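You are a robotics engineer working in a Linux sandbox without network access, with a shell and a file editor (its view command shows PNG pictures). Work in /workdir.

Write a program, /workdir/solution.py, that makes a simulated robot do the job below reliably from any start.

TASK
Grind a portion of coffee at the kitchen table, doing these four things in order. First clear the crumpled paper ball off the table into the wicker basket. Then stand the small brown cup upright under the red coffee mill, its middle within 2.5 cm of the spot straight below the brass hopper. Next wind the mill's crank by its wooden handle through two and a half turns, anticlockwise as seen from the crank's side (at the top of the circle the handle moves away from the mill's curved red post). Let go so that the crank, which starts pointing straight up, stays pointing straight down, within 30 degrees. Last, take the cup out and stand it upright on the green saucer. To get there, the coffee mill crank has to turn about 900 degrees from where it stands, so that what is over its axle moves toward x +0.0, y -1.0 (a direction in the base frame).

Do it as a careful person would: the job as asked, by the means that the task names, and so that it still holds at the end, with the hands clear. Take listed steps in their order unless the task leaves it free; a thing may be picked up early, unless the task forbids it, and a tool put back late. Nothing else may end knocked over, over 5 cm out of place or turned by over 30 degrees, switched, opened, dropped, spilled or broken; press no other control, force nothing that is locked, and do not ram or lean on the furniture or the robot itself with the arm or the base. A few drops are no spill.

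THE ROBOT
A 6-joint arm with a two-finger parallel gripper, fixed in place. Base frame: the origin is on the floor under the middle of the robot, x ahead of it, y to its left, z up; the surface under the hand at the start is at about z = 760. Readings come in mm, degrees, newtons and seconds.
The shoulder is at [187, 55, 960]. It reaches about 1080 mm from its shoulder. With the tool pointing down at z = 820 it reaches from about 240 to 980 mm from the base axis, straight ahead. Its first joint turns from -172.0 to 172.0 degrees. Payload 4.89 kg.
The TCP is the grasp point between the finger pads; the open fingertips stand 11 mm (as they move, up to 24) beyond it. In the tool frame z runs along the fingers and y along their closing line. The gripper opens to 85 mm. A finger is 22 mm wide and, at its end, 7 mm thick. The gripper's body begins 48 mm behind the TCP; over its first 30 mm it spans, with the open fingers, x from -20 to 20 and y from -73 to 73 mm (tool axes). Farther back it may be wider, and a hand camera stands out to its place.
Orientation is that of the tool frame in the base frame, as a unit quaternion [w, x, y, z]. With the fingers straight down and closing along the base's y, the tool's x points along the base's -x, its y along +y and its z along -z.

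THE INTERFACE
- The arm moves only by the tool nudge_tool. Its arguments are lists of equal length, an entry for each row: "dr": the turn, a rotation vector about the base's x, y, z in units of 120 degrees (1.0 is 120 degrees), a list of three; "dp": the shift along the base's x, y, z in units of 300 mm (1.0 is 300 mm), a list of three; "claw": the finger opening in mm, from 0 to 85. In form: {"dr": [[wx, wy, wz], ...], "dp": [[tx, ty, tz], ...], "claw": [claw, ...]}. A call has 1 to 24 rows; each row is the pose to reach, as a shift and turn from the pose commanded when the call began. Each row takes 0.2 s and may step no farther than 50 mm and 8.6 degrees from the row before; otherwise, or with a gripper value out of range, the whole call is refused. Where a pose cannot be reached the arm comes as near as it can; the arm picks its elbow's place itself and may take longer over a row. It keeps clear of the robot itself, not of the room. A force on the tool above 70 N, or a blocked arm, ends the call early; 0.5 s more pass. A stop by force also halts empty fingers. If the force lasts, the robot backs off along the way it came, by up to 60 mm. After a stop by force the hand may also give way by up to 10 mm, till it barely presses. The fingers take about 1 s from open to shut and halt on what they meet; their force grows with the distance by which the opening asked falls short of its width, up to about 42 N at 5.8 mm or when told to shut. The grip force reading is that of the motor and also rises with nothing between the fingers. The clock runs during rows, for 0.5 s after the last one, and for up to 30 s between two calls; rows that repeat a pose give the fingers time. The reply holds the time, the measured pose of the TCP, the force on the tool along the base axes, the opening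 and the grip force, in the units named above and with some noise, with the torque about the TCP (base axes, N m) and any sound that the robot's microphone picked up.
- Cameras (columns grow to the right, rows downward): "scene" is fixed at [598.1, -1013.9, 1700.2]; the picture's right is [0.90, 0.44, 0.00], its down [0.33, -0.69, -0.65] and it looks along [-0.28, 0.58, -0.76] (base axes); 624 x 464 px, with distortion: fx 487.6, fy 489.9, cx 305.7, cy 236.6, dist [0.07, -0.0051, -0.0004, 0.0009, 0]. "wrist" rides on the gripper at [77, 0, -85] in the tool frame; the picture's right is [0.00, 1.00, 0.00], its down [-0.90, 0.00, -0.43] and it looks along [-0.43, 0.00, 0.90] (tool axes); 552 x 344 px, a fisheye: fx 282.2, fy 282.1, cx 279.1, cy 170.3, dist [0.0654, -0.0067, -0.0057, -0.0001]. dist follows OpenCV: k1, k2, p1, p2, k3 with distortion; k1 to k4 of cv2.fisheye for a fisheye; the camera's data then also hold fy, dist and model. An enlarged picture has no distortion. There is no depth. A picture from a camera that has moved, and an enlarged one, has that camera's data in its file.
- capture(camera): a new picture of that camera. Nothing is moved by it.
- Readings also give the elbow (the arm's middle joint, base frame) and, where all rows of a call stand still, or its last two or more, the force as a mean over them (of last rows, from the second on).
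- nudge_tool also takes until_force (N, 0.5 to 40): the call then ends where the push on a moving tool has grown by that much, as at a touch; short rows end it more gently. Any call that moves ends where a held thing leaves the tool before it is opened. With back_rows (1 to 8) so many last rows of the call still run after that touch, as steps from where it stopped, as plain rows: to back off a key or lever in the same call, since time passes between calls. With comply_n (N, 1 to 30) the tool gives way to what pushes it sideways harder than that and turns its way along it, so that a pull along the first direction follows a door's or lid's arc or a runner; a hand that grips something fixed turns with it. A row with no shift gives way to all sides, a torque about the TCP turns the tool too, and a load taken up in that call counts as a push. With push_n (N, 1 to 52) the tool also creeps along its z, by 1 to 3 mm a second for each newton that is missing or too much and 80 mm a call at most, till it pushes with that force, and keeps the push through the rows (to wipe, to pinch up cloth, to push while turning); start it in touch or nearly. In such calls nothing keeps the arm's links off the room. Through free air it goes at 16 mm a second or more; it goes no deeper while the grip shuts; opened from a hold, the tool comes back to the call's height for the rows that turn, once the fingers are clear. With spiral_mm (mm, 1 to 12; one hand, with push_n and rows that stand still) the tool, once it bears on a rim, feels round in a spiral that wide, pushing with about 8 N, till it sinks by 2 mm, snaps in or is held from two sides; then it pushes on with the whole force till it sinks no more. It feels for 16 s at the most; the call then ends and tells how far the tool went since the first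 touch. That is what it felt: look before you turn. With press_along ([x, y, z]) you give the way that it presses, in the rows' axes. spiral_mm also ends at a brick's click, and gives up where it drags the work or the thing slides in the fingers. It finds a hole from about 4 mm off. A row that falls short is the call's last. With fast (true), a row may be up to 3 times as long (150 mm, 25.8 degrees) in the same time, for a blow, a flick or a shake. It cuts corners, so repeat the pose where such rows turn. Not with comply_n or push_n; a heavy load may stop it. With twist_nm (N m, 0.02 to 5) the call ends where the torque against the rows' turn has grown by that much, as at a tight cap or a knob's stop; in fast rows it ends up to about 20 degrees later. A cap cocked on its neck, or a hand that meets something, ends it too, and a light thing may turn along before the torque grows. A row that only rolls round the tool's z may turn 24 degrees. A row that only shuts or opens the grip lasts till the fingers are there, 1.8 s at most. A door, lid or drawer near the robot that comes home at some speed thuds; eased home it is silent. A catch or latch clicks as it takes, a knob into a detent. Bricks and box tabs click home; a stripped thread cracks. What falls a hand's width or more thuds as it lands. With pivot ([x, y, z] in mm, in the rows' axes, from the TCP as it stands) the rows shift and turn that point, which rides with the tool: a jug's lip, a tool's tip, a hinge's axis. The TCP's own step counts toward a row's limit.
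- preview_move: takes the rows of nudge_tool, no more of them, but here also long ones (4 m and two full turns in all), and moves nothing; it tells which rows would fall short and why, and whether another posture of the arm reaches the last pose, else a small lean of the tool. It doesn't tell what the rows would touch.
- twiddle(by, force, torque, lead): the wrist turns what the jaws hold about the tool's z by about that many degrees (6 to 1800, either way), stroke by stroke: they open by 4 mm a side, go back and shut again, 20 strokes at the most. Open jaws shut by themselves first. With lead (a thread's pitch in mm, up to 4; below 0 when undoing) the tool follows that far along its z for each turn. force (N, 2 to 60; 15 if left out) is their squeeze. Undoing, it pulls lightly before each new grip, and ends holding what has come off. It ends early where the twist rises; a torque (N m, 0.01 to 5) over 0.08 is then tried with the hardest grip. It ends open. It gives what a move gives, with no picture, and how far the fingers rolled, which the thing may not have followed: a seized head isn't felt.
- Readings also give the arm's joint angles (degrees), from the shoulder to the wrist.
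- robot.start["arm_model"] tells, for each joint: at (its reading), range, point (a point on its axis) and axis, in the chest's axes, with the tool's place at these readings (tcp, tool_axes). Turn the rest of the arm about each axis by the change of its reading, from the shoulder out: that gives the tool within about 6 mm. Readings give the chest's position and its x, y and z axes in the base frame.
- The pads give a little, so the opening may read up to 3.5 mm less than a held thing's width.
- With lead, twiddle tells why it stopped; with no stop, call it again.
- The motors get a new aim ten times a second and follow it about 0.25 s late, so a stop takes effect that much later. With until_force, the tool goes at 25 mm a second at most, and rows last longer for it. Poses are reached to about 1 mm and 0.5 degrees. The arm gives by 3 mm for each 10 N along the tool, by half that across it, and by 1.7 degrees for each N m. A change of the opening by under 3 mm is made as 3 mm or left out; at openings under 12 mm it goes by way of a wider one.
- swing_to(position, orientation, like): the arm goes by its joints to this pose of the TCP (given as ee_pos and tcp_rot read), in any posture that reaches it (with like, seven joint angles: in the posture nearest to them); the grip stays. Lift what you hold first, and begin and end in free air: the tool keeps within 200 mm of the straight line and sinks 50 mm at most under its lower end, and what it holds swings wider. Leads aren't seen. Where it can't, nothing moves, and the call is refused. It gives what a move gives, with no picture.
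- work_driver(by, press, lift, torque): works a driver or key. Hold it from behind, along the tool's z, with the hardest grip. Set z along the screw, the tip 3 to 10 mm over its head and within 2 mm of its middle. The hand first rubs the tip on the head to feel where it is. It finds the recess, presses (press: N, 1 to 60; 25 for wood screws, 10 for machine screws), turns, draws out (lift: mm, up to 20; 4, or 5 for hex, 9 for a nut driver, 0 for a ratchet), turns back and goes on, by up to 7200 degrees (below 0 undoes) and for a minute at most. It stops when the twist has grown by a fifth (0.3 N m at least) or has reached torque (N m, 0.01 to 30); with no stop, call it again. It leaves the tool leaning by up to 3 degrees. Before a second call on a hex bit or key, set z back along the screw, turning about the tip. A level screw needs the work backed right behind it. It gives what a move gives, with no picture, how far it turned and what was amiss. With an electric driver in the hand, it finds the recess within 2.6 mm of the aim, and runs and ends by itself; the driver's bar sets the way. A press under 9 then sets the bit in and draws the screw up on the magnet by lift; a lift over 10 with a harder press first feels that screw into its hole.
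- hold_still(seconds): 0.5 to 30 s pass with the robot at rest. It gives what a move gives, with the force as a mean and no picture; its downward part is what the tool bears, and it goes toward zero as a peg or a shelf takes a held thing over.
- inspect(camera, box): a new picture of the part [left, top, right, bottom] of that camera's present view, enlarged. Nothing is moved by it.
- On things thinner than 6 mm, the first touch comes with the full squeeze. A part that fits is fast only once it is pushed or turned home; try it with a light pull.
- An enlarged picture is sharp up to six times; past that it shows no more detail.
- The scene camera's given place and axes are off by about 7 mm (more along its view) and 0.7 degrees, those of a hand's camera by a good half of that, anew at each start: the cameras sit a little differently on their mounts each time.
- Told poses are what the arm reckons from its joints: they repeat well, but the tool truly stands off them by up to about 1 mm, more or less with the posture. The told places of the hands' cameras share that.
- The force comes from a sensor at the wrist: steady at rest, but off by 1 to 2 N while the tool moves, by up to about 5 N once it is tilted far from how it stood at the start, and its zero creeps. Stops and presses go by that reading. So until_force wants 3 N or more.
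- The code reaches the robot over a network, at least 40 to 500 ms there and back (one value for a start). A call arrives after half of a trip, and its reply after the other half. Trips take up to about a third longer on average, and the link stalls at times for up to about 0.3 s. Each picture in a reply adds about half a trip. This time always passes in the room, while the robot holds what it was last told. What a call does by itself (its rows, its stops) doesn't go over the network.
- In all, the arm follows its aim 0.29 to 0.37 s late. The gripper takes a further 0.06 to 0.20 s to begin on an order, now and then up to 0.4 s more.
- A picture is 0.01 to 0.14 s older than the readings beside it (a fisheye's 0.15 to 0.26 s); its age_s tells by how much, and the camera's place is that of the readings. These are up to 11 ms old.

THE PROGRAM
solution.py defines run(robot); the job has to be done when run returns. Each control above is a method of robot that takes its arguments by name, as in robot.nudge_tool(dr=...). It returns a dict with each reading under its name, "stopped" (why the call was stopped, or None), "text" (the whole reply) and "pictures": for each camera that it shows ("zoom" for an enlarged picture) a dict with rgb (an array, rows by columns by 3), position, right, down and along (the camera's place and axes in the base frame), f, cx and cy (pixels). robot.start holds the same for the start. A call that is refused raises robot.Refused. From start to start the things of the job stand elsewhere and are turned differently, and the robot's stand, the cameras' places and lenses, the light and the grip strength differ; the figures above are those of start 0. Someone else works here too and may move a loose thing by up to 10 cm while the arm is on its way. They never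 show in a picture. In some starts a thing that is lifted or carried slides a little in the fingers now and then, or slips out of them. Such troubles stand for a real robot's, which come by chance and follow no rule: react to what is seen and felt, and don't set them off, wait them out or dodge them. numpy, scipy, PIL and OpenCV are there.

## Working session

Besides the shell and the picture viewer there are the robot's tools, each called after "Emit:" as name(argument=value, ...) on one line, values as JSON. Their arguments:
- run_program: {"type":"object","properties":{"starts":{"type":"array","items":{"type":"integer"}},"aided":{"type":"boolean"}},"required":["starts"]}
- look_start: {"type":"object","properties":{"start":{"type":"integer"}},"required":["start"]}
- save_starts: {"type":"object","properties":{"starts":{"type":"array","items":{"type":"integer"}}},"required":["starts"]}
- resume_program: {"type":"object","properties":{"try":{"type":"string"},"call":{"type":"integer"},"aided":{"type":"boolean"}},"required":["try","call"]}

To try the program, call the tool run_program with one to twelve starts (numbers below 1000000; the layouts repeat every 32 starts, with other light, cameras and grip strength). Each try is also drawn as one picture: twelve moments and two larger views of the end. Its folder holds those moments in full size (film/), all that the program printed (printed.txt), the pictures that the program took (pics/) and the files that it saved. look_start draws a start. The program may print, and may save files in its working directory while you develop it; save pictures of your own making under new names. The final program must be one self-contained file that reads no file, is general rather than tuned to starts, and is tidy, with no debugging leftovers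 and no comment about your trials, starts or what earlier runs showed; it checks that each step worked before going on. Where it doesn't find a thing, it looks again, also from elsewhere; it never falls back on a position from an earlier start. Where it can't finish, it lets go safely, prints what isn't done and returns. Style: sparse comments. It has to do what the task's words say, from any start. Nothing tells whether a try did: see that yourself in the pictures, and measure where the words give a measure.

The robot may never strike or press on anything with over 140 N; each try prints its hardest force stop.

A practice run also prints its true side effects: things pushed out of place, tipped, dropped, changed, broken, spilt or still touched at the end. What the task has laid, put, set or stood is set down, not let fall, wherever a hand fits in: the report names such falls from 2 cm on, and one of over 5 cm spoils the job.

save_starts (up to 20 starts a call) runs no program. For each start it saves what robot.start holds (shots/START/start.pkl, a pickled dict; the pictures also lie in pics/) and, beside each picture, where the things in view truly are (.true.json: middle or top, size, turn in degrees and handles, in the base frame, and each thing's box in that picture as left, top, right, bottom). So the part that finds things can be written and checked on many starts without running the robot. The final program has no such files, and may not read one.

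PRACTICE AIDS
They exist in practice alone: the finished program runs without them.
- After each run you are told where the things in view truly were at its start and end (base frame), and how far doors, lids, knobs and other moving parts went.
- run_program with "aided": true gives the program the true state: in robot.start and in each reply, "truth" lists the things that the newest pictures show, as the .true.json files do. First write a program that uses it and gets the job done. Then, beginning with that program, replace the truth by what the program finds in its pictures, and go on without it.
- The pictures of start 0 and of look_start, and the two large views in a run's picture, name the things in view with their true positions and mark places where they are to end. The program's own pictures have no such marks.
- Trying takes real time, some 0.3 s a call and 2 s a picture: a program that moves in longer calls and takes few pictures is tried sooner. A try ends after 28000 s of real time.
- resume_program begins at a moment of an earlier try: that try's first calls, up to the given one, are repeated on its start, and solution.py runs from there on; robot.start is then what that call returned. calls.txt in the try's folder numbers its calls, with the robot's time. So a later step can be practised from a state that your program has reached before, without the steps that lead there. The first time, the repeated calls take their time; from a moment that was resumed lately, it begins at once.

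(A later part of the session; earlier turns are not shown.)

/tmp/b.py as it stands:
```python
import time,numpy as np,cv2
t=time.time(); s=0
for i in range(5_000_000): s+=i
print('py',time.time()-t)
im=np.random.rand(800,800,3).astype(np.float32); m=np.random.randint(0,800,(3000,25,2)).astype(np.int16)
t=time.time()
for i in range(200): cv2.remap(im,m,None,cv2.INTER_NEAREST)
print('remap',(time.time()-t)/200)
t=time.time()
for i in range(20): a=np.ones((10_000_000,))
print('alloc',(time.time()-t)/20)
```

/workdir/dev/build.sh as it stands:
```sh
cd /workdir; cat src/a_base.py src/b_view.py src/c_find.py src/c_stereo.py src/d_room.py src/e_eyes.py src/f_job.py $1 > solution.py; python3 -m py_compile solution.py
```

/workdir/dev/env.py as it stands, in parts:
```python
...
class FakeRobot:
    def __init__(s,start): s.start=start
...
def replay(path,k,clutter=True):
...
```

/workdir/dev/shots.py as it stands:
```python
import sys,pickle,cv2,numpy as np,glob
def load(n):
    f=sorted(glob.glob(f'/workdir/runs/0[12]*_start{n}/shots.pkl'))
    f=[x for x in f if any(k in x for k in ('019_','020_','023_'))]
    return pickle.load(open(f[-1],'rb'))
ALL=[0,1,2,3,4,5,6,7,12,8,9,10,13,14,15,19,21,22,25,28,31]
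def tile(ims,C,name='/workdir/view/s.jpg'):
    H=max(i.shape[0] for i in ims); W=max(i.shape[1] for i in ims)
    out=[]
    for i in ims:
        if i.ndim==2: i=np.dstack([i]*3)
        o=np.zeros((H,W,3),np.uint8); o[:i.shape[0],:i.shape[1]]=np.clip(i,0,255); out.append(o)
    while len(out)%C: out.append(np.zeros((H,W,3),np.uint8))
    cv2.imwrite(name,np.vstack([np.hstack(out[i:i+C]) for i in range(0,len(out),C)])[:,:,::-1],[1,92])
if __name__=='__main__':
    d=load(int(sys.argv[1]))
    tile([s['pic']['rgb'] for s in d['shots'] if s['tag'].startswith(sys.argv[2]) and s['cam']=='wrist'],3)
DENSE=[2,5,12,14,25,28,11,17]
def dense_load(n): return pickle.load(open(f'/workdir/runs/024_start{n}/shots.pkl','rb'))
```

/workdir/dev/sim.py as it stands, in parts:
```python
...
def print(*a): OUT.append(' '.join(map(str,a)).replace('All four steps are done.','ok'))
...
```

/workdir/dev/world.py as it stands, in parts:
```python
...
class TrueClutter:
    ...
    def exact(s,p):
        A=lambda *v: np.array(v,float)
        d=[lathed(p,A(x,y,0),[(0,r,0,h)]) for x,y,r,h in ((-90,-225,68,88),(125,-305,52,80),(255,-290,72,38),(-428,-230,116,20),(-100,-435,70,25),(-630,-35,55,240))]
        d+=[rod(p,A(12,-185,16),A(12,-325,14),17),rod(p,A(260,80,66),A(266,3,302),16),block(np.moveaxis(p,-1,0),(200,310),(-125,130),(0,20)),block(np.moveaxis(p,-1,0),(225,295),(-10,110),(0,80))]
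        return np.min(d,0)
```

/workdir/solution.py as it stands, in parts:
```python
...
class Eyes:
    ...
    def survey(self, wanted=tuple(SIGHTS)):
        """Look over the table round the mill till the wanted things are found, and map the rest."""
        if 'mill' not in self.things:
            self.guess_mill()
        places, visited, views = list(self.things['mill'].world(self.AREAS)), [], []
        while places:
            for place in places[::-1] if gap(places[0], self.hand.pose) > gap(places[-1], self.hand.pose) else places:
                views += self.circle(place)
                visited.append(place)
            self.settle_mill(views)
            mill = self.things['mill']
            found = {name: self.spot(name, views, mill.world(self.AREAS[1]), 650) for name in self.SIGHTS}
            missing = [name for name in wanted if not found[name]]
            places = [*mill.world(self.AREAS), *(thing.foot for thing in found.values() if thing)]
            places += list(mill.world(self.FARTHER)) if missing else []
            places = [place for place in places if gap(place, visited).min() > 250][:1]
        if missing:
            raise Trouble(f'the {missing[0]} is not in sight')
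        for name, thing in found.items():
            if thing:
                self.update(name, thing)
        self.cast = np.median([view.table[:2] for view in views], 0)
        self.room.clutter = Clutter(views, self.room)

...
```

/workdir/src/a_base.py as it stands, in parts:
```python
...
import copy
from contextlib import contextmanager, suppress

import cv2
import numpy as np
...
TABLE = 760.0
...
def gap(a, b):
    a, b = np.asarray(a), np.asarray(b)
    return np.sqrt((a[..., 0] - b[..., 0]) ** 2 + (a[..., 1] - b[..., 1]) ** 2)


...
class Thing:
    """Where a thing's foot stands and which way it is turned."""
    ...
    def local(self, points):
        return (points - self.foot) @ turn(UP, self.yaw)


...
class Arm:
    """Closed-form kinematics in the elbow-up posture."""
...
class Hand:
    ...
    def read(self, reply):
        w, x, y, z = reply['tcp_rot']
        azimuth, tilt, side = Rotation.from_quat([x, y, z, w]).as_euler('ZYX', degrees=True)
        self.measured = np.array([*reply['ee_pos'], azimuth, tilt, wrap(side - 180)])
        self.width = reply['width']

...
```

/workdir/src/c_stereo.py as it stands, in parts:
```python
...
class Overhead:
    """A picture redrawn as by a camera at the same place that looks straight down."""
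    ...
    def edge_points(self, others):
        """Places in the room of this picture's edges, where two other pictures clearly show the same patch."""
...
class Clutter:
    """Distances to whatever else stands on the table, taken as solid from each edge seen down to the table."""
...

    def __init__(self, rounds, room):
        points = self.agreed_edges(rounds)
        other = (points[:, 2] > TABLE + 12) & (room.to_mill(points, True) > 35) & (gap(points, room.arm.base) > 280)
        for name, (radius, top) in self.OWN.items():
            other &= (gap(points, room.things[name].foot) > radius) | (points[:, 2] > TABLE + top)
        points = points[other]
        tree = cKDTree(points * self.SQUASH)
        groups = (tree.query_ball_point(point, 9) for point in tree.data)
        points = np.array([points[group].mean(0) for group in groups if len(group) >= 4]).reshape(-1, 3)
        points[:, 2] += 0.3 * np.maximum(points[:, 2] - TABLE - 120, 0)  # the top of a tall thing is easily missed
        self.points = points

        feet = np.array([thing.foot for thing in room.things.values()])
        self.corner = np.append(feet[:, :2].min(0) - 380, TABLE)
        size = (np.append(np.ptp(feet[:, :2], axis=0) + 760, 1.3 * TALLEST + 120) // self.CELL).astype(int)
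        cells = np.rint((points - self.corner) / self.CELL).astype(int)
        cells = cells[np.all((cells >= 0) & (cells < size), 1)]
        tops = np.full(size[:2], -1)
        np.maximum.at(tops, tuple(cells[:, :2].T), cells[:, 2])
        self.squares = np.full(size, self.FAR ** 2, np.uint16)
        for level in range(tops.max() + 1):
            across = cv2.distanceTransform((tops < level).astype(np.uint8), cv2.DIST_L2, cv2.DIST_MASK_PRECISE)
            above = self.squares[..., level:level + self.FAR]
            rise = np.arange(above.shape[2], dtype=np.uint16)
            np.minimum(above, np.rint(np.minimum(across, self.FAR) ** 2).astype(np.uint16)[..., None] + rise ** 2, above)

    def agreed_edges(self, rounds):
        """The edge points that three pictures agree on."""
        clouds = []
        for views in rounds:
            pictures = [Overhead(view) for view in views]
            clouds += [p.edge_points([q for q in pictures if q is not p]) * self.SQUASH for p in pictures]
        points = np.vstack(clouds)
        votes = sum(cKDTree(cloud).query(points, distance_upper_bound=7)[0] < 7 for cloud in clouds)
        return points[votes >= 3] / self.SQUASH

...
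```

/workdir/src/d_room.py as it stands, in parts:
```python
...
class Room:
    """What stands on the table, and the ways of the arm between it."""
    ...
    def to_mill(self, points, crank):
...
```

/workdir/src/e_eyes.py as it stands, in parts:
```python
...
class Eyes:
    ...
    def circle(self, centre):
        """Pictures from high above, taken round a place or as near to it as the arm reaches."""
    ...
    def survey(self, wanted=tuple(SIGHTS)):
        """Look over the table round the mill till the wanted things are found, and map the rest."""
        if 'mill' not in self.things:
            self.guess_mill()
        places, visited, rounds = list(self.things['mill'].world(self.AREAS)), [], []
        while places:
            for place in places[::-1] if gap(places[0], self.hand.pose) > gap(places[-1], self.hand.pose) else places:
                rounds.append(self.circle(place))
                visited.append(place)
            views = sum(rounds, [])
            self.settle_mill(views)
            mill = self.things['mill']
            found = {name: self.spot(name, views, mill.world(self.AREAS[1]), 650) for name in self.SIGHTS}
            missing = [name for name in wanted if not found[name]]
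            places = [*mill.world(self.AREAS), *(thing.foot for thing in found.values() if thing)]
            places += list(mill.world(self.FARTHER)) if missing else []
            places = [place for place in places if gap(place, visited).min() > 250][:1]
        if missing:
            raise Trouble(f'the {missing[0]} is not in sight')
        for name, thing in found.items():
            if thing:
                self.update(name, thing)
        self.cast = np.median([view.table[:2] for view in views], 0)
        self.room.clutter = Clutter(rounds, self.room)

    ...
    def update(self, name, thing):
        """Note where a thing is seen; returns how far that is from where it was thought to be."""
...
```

View /workdir/view/s.jpg

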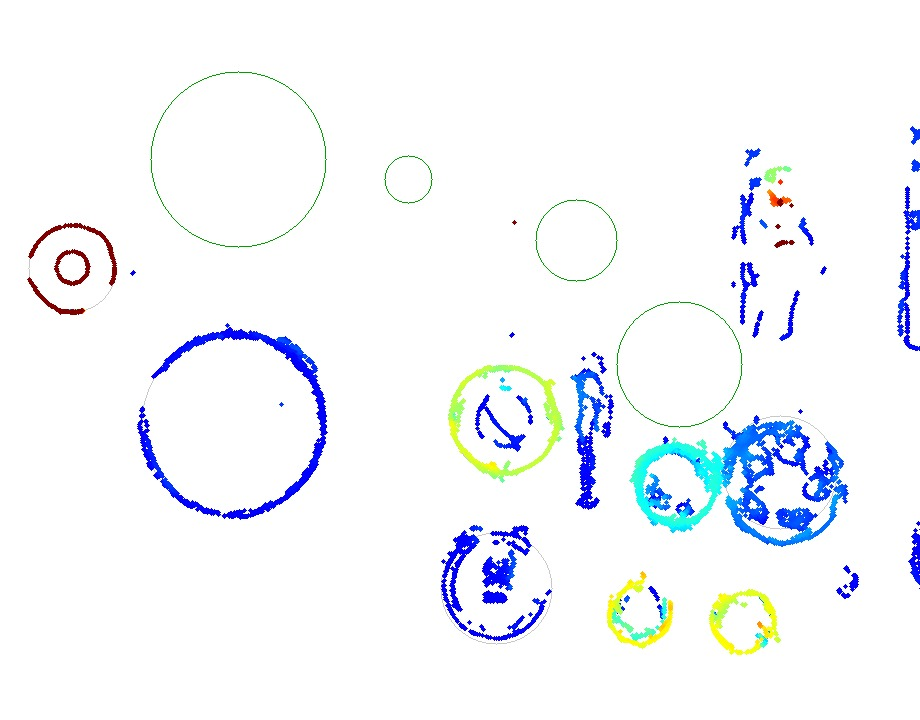

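```bash
cd /workdir && cat dev/prof.py dev/stray.py dev/env.py dev/par.sh; python3 /tmp/b.py; free -m; nproc
```

```text
exec(open('/workdir/dev/env.py').read())
import cProfile,pstats,resource
rss=lambda: resource.getrusage(0).ru_maxrss//1024
d=pickle.load(open(sys.argv[1]+'/shots.pkl','rb')); print('base',rss())
first=next(x for x in d['shots'] if x['tag'].startswith('look'))
shots=[x for x in d['shots'][1:] if x['tag']=='survey' and x['t']<first['t']]
job=Job(FakeRobot(d['start'])); e=job.eyes; job.hand.move=lambda *a,**k:None
groups=[shots[i:i+6] for i in range(0,len(shots),6)]
def circle(c):
    out=[]
    for s in groups.pop(0) if groups else []:
        job.hand.measured=s['pose']; out.append(e.wrist_view(s['pic']))
    return out
e.circle=circle
_C=Clutter
def Clutter(*a): print('before clutter',rss(),time.process_time()-t0); return _C(*a)
t0=time.process_time()
cProfile.run('e.survey()','/tmp/prof'); print('peak',rss(),'cpu',time.process_time()-t0)
import io; o=io.StringIO(); pstats.Stats('/tmp/prof',stream=o).sort_stats('cumtime').print_stats(22)
for l in o.getvalue().split('\n')[7:]: 
    w=l.split()
    if len(w)>5: print(w[0],w[1],w[3],w[5].split('/')[-1][:40])
for n,t in job.things.items(): print(n,t.foot-first['believed'][n][0])
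m=job.things['mill']; P=job.room.clutter.points; Q=d['clutter']; print(len(P),len(Q),np.percentile(cKDTree(P).query(Q)[0],[50,90,99]),np.percentile(cKDTree(Q).query(P)[0],[50,90,99]))
t0=time.process_time(); del job.things['ball']; job.plan_carry(m.foot,job.FLAT); print('plan',rss(),time.process_time()-t0)
tile([plan_map(job,0.8)],1)
exec(open('/workdir/dev/env.py').read())
half=int(sys.argv[1]); runs=[r for pat in sys.argv[2:] for r in sorted(glob.glob(f'runs/{pat}')) if os.path.exists(r+'/shots.pkl')]
from scipy.cluster.hierarchy import fclusterdata
for r in runs[half::2]:
    d=pickle.load(open(r+'/shots.pkl','rb'))
    if d.get('clutter') is None: continue
    first=next(x for x in d['shots'] if x['tag'].startswith('look')); m=Thing(*first['believed']['mill'])
    P=m.local(d['clutter']); ex=TrueClutter.exact(None,P*[1,1,0]+[0,0,10])
    lever=(np.abs(P[:,0]-260)<30)&(np.abs(P[:,1])<40)
    S=P[(ex>22)&(P[:,0]>-560)&(P[:,0]<200)&(P[:,1]>-400)]
    out=''
    if len(S)>1:
        c=fclusterdata(S,25,'distance')
        out=' '.join(f'{np.round(S[c==k].mean(0)).astype(int)}x{(c==k).sum()}' for k in np.unique(c))
    print(r[5:],'lever',int(P[lever,2].max()) if lever.any() else None,(P[lever,2]>250).sum(),out)
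import sys,pickle,glob,time,json,os
sys.path.insert(0,'/workdir/dev')
for f in sorted(glob.glob('/workdir/src/*.py')):
    exec(compile(open(f).read(),f,'exec'))
exec(open('/workdir/dev/world.py').read())
from shots import load,ALL,tile,DENSE,dense_load
np.set_printoptions(suppress=True,linewidth=200,precision=2)
class FakeRobot:
    def __init__(s,start): s.start=start
def mkview(s,cast='own',mount=None):
    v=View(s['pic'],s.get('cast') if isinstance(cast,str) else cast); v.shot=s
    pose=s['pose']; load=s.get('load')
    for shape in finger_shapes(s.get('width',85)) + ([] if load is None else [load[:, :3]]):
        v.mask(pose[:3] + shape @ tool_axes(pose).T)
    v.remount(s['mount'] if mount is None else mount)
    return v
def replay(path,k,clutter=True):
    d=pickle.load(open(path+'/shots.pkl','rb')); job=Job(FakeRobot(d['start'])); s=d['shots'][k]
    first=next(x for x in d['shots'] if x['tag'].startswith('look'))
    job.things.update({n:Thing(*v) for n,v in first['believed'].items()})
    job.eyes.mount,job.eyes.cast=first['mount'],first['cast']
    views=[mkview(x,None,first['mount']) for x in d['shots'][1:] if x['tag']=='survey' and x['t']<first['t']]
    if clutter: job.room.clutter=Clutter([views[i:i+6] for i in range(0,len(views),6)],job.room)
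    job.things.update({n:Thing(*v) for n,v in s['believed'].items()}); job.hand.pose=job.arm.untwisted(s['pose']); job.room.crank=s['crank']
    return job,d,views
def show(v):
    t=v.tones
    return np.dstack([128+t[...,0]*150,128+t[...,2]*70,128+t[...,1]*100])*(0.5+0.5*v.clear[...,None])
def plan_map(job,scale=1.2):
    m=job.things['mill']; im=np.full((int(900*scale),int(1150*scale),3),255,np.uint8)
    px=lambda p:(int((p[0]+720)*scale),int((300-p[1])*scale))
    for x,y,r in ((-90,-225,68),(125,-305,52),(255,-290,72),(-428,-230,116),(-100,-435,70),(-630,-35,55)): cv2.circle(im,px((x,y)),int(r*scale),(200,200,200),1)
    for n,t in job.things.items(): cv2.circle(im,px(m.local(t.foot)),int(dict(mill=52,cup=31,ball=28,saucer=79,basket=111)[n]*scale),(0,160,0),1)
    P=m.local(job.room.clutter.points)
    for p in P[np.argsort(P[:,2])]:
        c=cv2.applyColorMap(np.uint8([[min(255,p[2]*1.7)]]),cv2.COLORMAP_JET)[0,0][::-1]; cv2.circle(im,px(p),2,tuple(int(x) for x in c),-1)
    return im
export OMP_NUM_THREADS=1 OPENBLAS_NUM_THREADS=1 OPENCV_FOR_THREADS_NUM=1 MALLOC_TRIM_THRESHOLD_=400000000 MALLOC_MMAP_THRESHOLD_=400000000
cd /workdir; s=$1; shift
(python3 $s 0 "$@" > /tmp/o1 2>&1 & python3 $s 1 "$@" > /tmp/o2 2>&1; wait); cat /tmp/o1 /tmp/o2
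py 0.51898193359375
remap 0.0027408421039581297
alloc 0.08499677181243896
               total        used        free      shared  buff/cache   available
Mem:            3984         390        3533          13         281        3594
Swap:              0           0           0
2
```

```bash
cd /workdir && cat > dev/stray2.py <<'EOF'
exec(open('/workdir/dev/env.py').read())
half=int(sys.argv[1]); runs=[r for pat in sys.argv[2:] for r in sorted(glob.glob(f'runs/{pat}')) if os.path.exists(r+'/shots.pkl')]
from scipy.cluster.hierarchy import fclusterdata
def report(r,pts,m):
    P=m.local(pts); ex=TrueClutter.exact(None,P*[1,1,0]+[0,0,10])
    lever=(np.abs(P[:,0]-260)<30)&(np.abs(P[:,1])<40)
    S=P[(ex>22)&(P[:,0]>-560)&(P[:,0]<200)&(P[:,1]>-400)]
    out=''
    if len(S)>1:
        c=fclusterdata(S,25,'distance')
        out=' '.join(f'{np.round(S[c==k].mean(0)).astype(int)}x{(c==k).sum()}' for k in np.unique(c))
    print(r,'lever',int(P[lever,2].max()) if lever.any() else None,(P[lever,2]>250).sum(),out,flush=True)
for r in runs[half::2]:
    d=pickle.load(open(r+'/shots.pkl','rb'))
    k=next(i for i,x in enumerate(d['shots']) if x['tag'].startswith('look'))
    job,d,views=replay(r,k)
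    m=job.things['mill']
    report(r[5:]+' old',d['clutter'],m)
    report(r[5:]+' new',job.room.clutter.points,m)
EOF
ls runs | tail -40; time sh dev/par.sh dev/stray2.py '025*' '026*' '030*' '031*'
```

```text
020_start6
020_start7
021_start6
022_start0
022_start6
023_start10
023_start13
023_start14
023_start15
023_start19
023_start21
023_start22
023_start25
023_start28
023_start31
023_start8
023_start9
024_start11
024_start12
024_start14
024_start17
024_start2
024_start25
024_start28
024_start5
025_start0
026_start0
026_start16
026_start18
027_start18
028_start18
029_start18
029_start6
030_start18
030_start20
030_start23
030_start24
030_start26
030_start27
031_start135
025_start0 old lever 383 70 [-106  192  288]x6 [-97  62  19]x10 [ -90 -316   53]x5 [ 173 -232   19]x18 [   3 -134   19]x5 [  39 -155   20]x10
025_start0 new lever 385 79 [192 414 109]x14 [-416   71  403]x7 [ -89 -316   51]x4 [  35 -152   19]x5 [   1 -132   19]x11 [-40  12 354]x10 [-104  191  288]x6 [-99  86 126]x4 [-100   55   19]x4
026_start16 old lever 382 72 [ 174 -232   19]x18 [160 -69  19]x5 [  43 -155   20]x14
026_start16 new lever 382 69 [198 411 113]x4
030_start18 old lever 383 30 [ 173 -231   19]x16 [113 -70  19]x4 [  40 -154   20]x18
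030_start18 new lever 385 57 [  37 -153   19]x2
030_start23 old lever 383 46 [ 99 406  34]x4 [ 177 -231   19]x16 [  41 -157   19]x7 [175 -74  19]x1
030_start23 new lever 383 59 [-103   24  365]x7 [-77  80 106]x22 [  36 -154   19]x1
030_start26 old lever 381 58 [102 382  21]x15 [  43 -153   21]x17 [ 172 -230   21]x4
030_start26 new lever 381 77 [198 416 110]x6 [153 402 124]x27 [103 385  24]x29 [154 391  58]x10
031_start135 old lever 382 62 [  35 -152   18]x5
031_start135 new lever 384 72 [  36 -152   18]x3 [-553  -34   18]x3 [-514   34  311]x8
026_start0 old lever 384 66 [ 174 -232   19]x21 [ 77 -89  27]x6 [  41 -150   23]x13
026_start0 new lever 386 89 [194 417 107]x7 [  34 -148   20]x7 [-97  61  19]x1
Traceback (most recent call last):
  File "/workdir/dev/stray2.py", line 15, in <module>
    k=next(i for i,x in enumerate(d['shots']) if x['tag'].startswith('look'))
StopIteration
real	1m51.726s
user	2m11.171s
sys	0m2.261s
```

```bash
cd /workdir && cp solution.py dev/solution_before_memory.py && awk '/^class Overhead/,/^# -+ free room/' solution.py
```

```text
class Overhead:
    """A picture redrawn as by a camera at the same place that looks straight down."""
    FOCAL, HALF = 240, 400
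    WINDOW = 2 * strip(-2, 2, -2, 2).astype(np.int16)

    def __init__(self, view):
        self.position = view.position
        cells = np.arange(-self.HALF, self.HALF + 8, 8) - 0.5
        sparse = view.project(view.position + np.dstack(np.broadcast_arrays(cells, cells[:, None], -self.FOCAL)))
        pixels = pick(sparse.astype(np.float32), (np.dstack(np.meshgrid(*[np.arange(2 * self.HALF)] * 2)) + 0.5) / 8)
        colour = blur(pick(view.colour, pixels), 0.8)
        clear = cv2.erode((pick(view.clear, pixels) > 0.9).astype(np.uint8), np.ones((9, 9)))
        edge = cv2.Canny(cv2.convertScaleAbs(colour, alpha=100), 22, 50, L2gradient=True) * clear
        self.edges = np.argwhere(edge)[::3, ::-1]
        self.texture = colour - blur(colour, 3.5)
        comb = np.array([1, 0] * 4 + [1], np.float32)
        self.scale = clear / (np.sqrt(cv2.sepFilter2D((self.texture ** 2).sum(2), -1, comb, comb)) + 0.03)

    def patches(self, cells):
        cells = cells.astype(np.int16)[:, None]
        return (cv2.remap(self.texture, cells + self.WINDOW, None, cv2.INTER_NEAREST).reshape(len(cells), -1),
                cv2.remap(self.scale, cells, None, cv2.INTER_NEAREST)[:, 0])

    def edge_points(self, others):
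        """Places in the room of this picture's edges, where two other pictures clearly show the same patch."""
        if not len(self.edges):
            return np.zeros((0, 3))
        own, scale = self.patches(self.edges)
        top = self.position[2] - TABLE
        depths = 1 / np.linspace(1 / (top + 30), 1 / (top - TALLEST), 110)
        slopes = (self.edges - self.HALF) / self.FOCAL
        agree = np.zeros((len(others), len(depths), len(own)), np.float32)
        for other, scores in zip(others, agree):
            apart = self.position - other.position
            for depth, score in zip(depths, scores):
                cells = (apart[:2] + depth * slopes) * self.FOCAL / (depth - apart[2]) + self.HALF
                patches, scales = other.patches(np.rint(cells))
                score[:] = np.einsum('ij,ij->i', own, patches) * scale * scales
        agree = np.sort(agree, 0)[-2:].mean(0)
        best = agree.argmax(0)
        rival = np.where(np.abs(np.arange(len(depths))[:, None] - best) > 4, agree, -1).max(0)
        points = self.position + depths[best, None] * np.column_stack([slopes, -np.ones(len(own))])
        return points[agree.max(0) > np.maximum(0.7, rival + 0.03)]


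class Clutter:
    """Distances to whatever else stands on the table, taken as solid from each edge seen down to the table."""
    CELL, SQUASH = 5.0, np.array([1, 1, 0.5])
    OWN = {'cup': (60, 85), 'ball': (42, 60), 'saucer': (92, 70), 'basket': (128, TALLEST)}

    def __init__(self, views, room):
        pictures = [Overhead(view) for view in views]
        clouds = [p.edge_points(sorted(pictures, key=lambda other: gap(other.position, p.position))[1:6]) * self.SQUASH
                  for p in pictures]
        points = np.vstack(clouds)
        votes = sum(cKDTree(cloud).query(points, distance_upper_bound=7)[0] < 7 for cloud in clouds)
        points = points[votes >= 3] / self.SQUASH
        other = (points[:, 2] > TABLE + 12) & (room.to_mill(points, True) > 35) & (gap(points, room.arm.base) > 280)
        for name, (radius, top) in self.OWN.items():
            other &= (gap(points, room.things[name].foot) > radius) | (points[:, 2] > TABLE + top)
        points = points[other]
        groups = cKDTree(points * self.SQUASH).query_ball_point(points * self.SQUASH, 9)
        points = np.array([points[group].mean(0) for group in groups if len(group) >= 4]).reshape(-1, 3)
        points[:, 2] += 0.3 * np.maximum(points[:, 2] - TABLE - 120, 0)  # the top of a tall thing is easily missed

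        feet = np.array([thing.foot for thing in room.things.values()])
        self.corner = np.append(feet[:, :2].min(0) - 380, TABLE)
        size = np.append(np.ptp(feet[:, :2], axis=0) + 760, TALLEST + 200) // self.CELL
        cells = np.rint((points - self.corner) / self.CELL).astype(int)
        cells = cells[np.all((cells >= 0) & (cells < size), 1)]
        tops = np.full(size[:2].astype(int), -1)
        tops[0, 0] = 0
        np.maximum.at(tops, tuple(cells[:, :2].T), cells[:, 2])
        self.field = ndimage.distance_transform_edt(np.arange(size[2]) > tops[..., None], self.CELL).astype(np.float32)
        self.points = points

    def distance(self, points):
        cells = np.clip(np.rint((points - self.corner) / self.CELL).astype(int), 0, np.array(self.field.shape) - 1)
        return self.field[cells[..., 0], cells[..., 1], cells[..., 2]].astype(float)


# ---------------------------------------------------------------- free room
```

```bash
cd /workdir && mkdir -p /tmp/cl && cat > dev/clouds.py <<'EOF'
exec(open('/workdir/dev/env.py').read())
half=int(sys.argv[1]); runs=[r for pat in sys.argv[2:] for r in sorted(glob.glob(f'runs/{pat}')) if os.path.exists(r+'/shots.pkl')]
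for r in runs[half::2]:
    d=pickle.load(open(r+'/shots.pkl','rb'))
    ks=[i for i,x in enumerate(d['shots']) if x['tag'].startswith('look')]
    if not ks: continue
    job,d,views=replay(r,ks[0],False)
    pics=[Overhead(v) for v in views]
    rounds=[[pics[0]]]
    for a,b,va,vb in zip(pics,pics[1:],views,views[1:]):
        if gap(va.shot['pose'],vb.shot['pose'])>60: rounds.append([])
        rounds[-1].append(b)
    A=[p.edge_points([q for q in R if q is not p]) for R in rounds for p in R]
    B=[p.edge_points(sorted(pics,key=lambda o:gap(o.position,p.position))[1:6]) for p in pics]
    print(r,[len(R) for R in rounds],flush=True)
    pickle.dump(dict(A=A,B=B,k=ks[0],cams=[p.position for p in pics],things={n:(t.foot,t.yaw) for n,t in job.things.items()},start={k:v for k,v in d['start'].items() if k!='pictures'}),open('/tmp/cl/'+r[5:]+'.pkl','wb'))
EOF
time sh dev/par.sh dev/clouds.py '025*' '026*' '030*' '031*'
```

```text
runs/025_start0 [6, 6, 6]
runs/026_start16 [6, 6, 6]
runs/030_start18 [6, 6, 6]
runs/030_start23 [6, 6, 6]
runs/030_start26 [6, 6, 6, 6]
runs/031_start135 [6, 6, 6]
runs/026_start0 [6, 6, 6]
runs/030_start20 [6, 6, 6, 6]
runs/030_start24 [6, 6, 6, 6, 6]
runs/030_start27 [6, 6, 6]
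real	2m48.289s
user	4m48.599s
sys	0m2.474s
```

```bash
cd /workdir && cat > dev/votes.py <<'EOF'
exec(open('/workdir/dev/env.py').read())
from scipy.cluster.hierarchy import fclusterdata
SQ=Clutter.SQUASH
for f in sorted(glob.glob('/tmp/cl/*.pkl')):
    d=pickle.load(open(f,'rb')); room=Room(Arm(d['start'])); room.things.update({n:Thing(*v) for n,v in d['things'].items()}); m=room.things['mill']
    for key in 'AB':
        clouds=[c*SQ for c in d[key]]; P=np.vstack(clouds)
        votes=sum(cKDTree(c).query(P,distance_upper_bound=7)[0]<7 for c in clouds); P=P/SQ
        other=(P[:,2]>TABLE+12)&(room.to_mill(P,True)>35)&(gap(P,room.arm.base)>280)&(votes>=3)
        for name,(radius,top) in Clutter.OWN.items(): other&=(gap(P,room.things[name].foot)>radius)|(P[:,2]>TABLE+top)
        P,votes=m.local(P[other]),votes[other]
        ex=TrueClutter.exact(None,P*[1,1,0]+[0,0,10])
        lever=(np.abs(P[:,0]-260)<30)&(np.abs(P[:,1])<40)
        s=(ex>22)&(P[:,0]>-560)&(P[:,0]<200)&(P[:,1]>-400)&(P[:,2]>35)&(P[:,1]<300)
        S,V=P[s],votes[s]; out=''
        if len(S)>1:
            c=fclusterdata(S,15,'distance')
            out=' '.join(f'{np.round(S[c==k].mean(0)).astype(int)}x{(c==k).sum()}v{V[c==k].max()}' for k in np.unique(c) if (c==k).sum()>=4)
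        print(f[8:-4],key,'lever',[(v,int(P[lever&(votes>=v),2].max()),int((P[lever&(votes>=v),2]>220).sum())) for v in (3,4,5) if (lever&(votes>=v)).any()],out)
EOF
python3 dev/votes.py
```

```text
025_start0 A lever [(3, 329, 79), (4, 324, 69), (5, 324, 25)] [ -89 -317   51]x4v4 [-416   71  338]x7v3 [-40  12 300]x10v4 [-99  86 125]x4v3 [-104  191  249]x6v3
025_start0 B lever [(3, 324, 63), (4, 324, 54), (5, 119, 0)] [-104  191  249]x6v3
026_start0 A lever [(3, 327, 89), (4, 327, 69), (5, 323, 25)] 
026_start0 B lever [(3, 323, 62), (4, 323, 41), (5, 118, 0)] 
026_start16 A lever [(3, 323, 69), (4, 323, 63), (5, 323, 38)] 
026_start16 B lever [(3, 323, 64), (4, 323, 37), (5, 323, 35)] 
030_start18 A lever [(3, 335, 57), (4, 335, 51), (5, 321, 5)] 
030_start18 B lever [(3, 323, 37), (4, 319, 6), (5, 318, 1)] 
030_start20 A lever [(3, 323, 60), (4, 323, 40), (5, 323, 30)] [ -8 225 211]x14v3
030_start20 B lever [(3, 323, 53), (4, 322, 17), (5, 322, 14)] 
030_start23 A lever [(3, 323, 59), (4, 323, 36), (5, 123, 0)] [-103   24  309]x7v3 [-77  80 106]x22v3
030_start23 B lever [(3, 323, 50), (4, 123, 0), (5, 123, 0)] 
030_start24 A lever [(3, 322, 86), (4, 248, 34), (5, 37, 0)] 
030_start24 B lever [(3, 322, 65), (4, 318, 3), (5, 37, 0)] 
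030_start26 A lever [(3, 324, 79), (4, 324, 62), (5, 324, 31)] 
030_start26 B lever [(3, 322, 60), (4, 322, 46), (5, 322, 21)] 
030_start27 A lever [(3, 323, 56), (4, 323, 53), (5, 323, 48)] [-78  22 166]x5v3
030_start27 B lever [(3, 321, 48), (4, 321, 39), (5, 321, 28)] 
031_start135 A lever [(3, 334, 72), (4, 334, 51), (5, 323, 17)] [-514   34  267]x8v3
031_start135 B lever [(3, 323, 65), (4, 323, 43), (5, 322, 11)] 
```

```bash
cd /workdir && cat > dev/votes2.py <<'EOF'
exec(open('/workdir/dev/env.py').read())
from scipy.cluster.hierarchy import fclusterdata
SQ=Clutter.SQUASH
half=int(sys.argv[1])
for f in sorted(glob.glob('/tmp/cl/*.pkl'))[half::2]:
    d=pickle.load(open(f,'rb')); room=Room(Arm(d['start'])); room.things.update({n:Thing(*v) for n,v in d['things'].items()}); m=room.things['mill']
    job,dd,views=replay('runs/'+f[8:-4],d['k'],False); pics=[Overhead(v) for v in views]
    for key in 'A':
        clouds=[c*SQ for c in d[key]]; P=np.vstack(clouds)
        votes=sum(cKDTree(c).query(P,distance_upper_bound=7)[0]<7 for c in clouds); P=P/SQ
        other=(P[:,2]>TABLE+12)&(room.to_mill(P,True)>35)&(gap(P,room.arm.base)>280)&(votes>=3)
        for name,(radius,top) in Clutter.OWN.items(): other&=(gap(P,room.things[name].foot)>radius)|(P[:,2]>TABLE+top)
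        W=P[other]
        sc=np.array([cv2.remap(p.scale,np.rint((W-p.position)[:,:2]*p.FOCAL/(p.position[2]-W[:,2:])+p.HALF).astype(np.int16)[None],None,cv2.INTER_NEAREST)[0] for p in pics])
        norm=np.where(sc>0,1/np.maximum(sc,1e-9)-4.5,np.nan)
        q=np.nanpercentile(norm,25,axis=0); n=(sc>0).sum(0)
        P,votes=m.local(W),votes[other]
        ex=TrueClutter.exact(None,P*[1,1,0]+[0,0,10])
        lever=(np.abs(P[:,0]-260)<30)&(np.abs(P[:,1])<40)&(P[:,2]>220)
        s=(ex>22)&(P[:,0]>-560)&(P[:,0]<200)&(P[:,1]>-400)&(P[:,2]>35)&(P[:,1]<300)
        S=P[s]; out=''
        if len(S)>1:
            c=fclusterdata(S,15,'distance')
            out=' '.join(f'{np.round(S[c==k].mean(0)).astype(int)}x{(c==k).sum()} q{np.median(q[s][c==k]):.0f} n{np.median(n[s][c==k]):.0f}' for k in np.unique(c) if (c==k).sum()>=4)
        roll=gap(P,[-630,-35])<70; mortar=gap(P,[-90,-225])<75
        print(f[8:-4],'lever',np.percentile(q[lever],[10,50]).round(),'roll',np.percentile(q[roll],[10,50]).round() if roll.any() else '','mortar',np.percentile(q[mortar],[10,50]).round(),'all',np.percentile(q[ex<10],[2,10,50]).round(),out)
EOF
sh dev/par.sh dev/votes2.py
```

```text
025_start0 lever [45. 58.] roll [ 39. 105.] mortar [46. 67.] all [32. 47. 73.] [ -89 -317   51]x4 q60 n14 [-416   71  338]x7 q59 n5 [-40  12 300]x10 q15 n7 [-99  86 125]x4 q37 n10 [-104  191  249]x6 q8 n9
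026_start16 lever [41. 54.] roll [35. 94.] mortar [39. 59.] all [30. 40. 65.] 
030_start20 lever [45. 58.] roll [29. 82.] mortar [47. 65.] all [32. 44. 68.] [ -8 225 211]x14 q37 n8
030_start24 lever [44. 51.] roll [34. 87.] mortar [47. 63.] all [30. 41. 65.] 
030_start27 lever [55. 68.] roll [ 48. 142.] mortar [50. 69.] all [33. 48. 77.] [-78  22 166]x5 q20 n10
026_start0 lever [46. 55.] roll [ 41. 109.] mortar [46. 68.] all [34. 47. 74.] 
030_start18 lever [43. 67.] roll [ 48. 137.] mortar [51. 74.] all [36. 47. 74.] 
030_start23 lever [44. 59.] roll [ 44. 123.] mortar [48. 69.] all [33. 44. 69.] [-103   24  309]x7 q31 n8 [-77  80 106]x22 q19 n9
030_start26 lever [55. 68.] roll [ 78. 125.] mortar [49. 70.] all [32. 47. 75.] 
031_start135 lever [42. 55.] roll [33. 78.] mortar [44. 61.] all [31. 42. 64.] [-514   34  267]x8 q8 n7
```

```bash
cd /workdir && python3 - <<'EOF'
import re
def sub(f,a,b):
    s=open(f).read(); assert s.count(a)==1,(f,a,s.count(a)); open(f,'w').write(s.replace(a,b))
sub('src/c_stereo.py','''    def __init__(self, rounds, room):
        points = self.agreed_edges(rounds)
''','''    def __init__(self, views, room):
        points = self.agreed_edges(views)
''')
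sub('src/c_stereo.py','''    def agreed_edges(self, rounds):
        """The edge points that three pictures agree on."""
        clouds = []
        for views in rounds:
            pictures = [Overhead(view) for view in views]
            clouds += [p.edge_points([q for q in pictures if q is not p]) * self.SQUASH for p in pictures]
''','''    def agreed_edges(self, views):
        """The edge points that three pictures agree on."""
        clouds, redrawn = [], lru_cache(9)(Overhead)
        for view in views:
            own, *nearest = map(redrawn, sorted(views, key=lambda other: gap(other.position, view.position))[:6])
            clouds.append(own.edge_points(nearest) * self.SQUASH)
        redrawn.cache_clear()
''')
sub('src/a_base.py','from contextlib import contextmanager, suppress\n','from contextlib import contextmanager, suppress\nfrom functools import lru_cache\n')
sub('src/e_eyes.py',"places, visited, rounds = list","places, visited, views = list")
sub('src/e_eyes.py',"rounds.append(self.circle(place))","views += self.circle(place)")
sub('src/e_eyes.py',"            views = sum(rounds, [])\n","")
sub('src/e_eyes.py',"Clutter(rounds, self.room)","Clutter(views, self.room)")
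sub('dev/env.py',"Clutter([views[i:i+6] for i in range(0,len(views),6)],job.room)","Clutter(views,job.room)")
EOF
OMP_NUM_THREADS=1 OPENBLAS_NUM_THREADS=1 python3 dev/prof.py runs/030_start27
```

```text
base 107
before clutter 188 6.107654664
peak 269 cpu 20.564730997999998
ncalls tottime cumtime filename:lineno(function)
1 0.000 18.739 {built-in
1 0.000 18.739 <string>:1(<module>)
1 0.001 18.739 e_eyes.py:112(survey)
1 0.000 12.628 prof.py:16(Clutter)
1 0.449 12.628 c_stereo.py:57(__init__)
1 0.004 11.776 c_stereo.py:83(agreed_edges)
18 1.151 10.238 c_stereo.py:30(edge_points)
9918 1.005 6.502 c_stereo.py:24(patches)
8 0.184 3.828 c_find.py:42(match)
21924 3.087 3.087 {remap}
1 0.000 3.026 e_eyes.py:100(settle_mill)
5 0.001 3.025 e_eyes.py:49(spot)
12658 1.195 2.158 b_view.py:74(project)
25102 1.994 1.994 {method
9922 0.024 1.959 einsumfunc.py:1057(einsum)
9922 1.936 1.936 {built-in
4 0.024 1.930 c_find.py:95(fit)
391 0.062 1.451 c_find.py:106(misses)
22 0.273 1.381 c_stereo.py:10(__init__)
536 0.006 1.228 b_view.py:63(look)
9918 0.242 1.018 _shape_base_impl.py:1211(tile)
1326 0.008 0.843 c_find.py:61(<genexpr>)
mill [-0.03  0.02  0.  ]
saucer [0.   0.01 0.  ]
basket [-0.01  0.04  0.  ]
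cup [0.05 0.02 0.  ]
ball [-0.01  0.04  0.  ]
12840 13064 [ 1.12  3.09 12.44] [1.13 2.89 9.03]
plan 269 5.556526449000003
```

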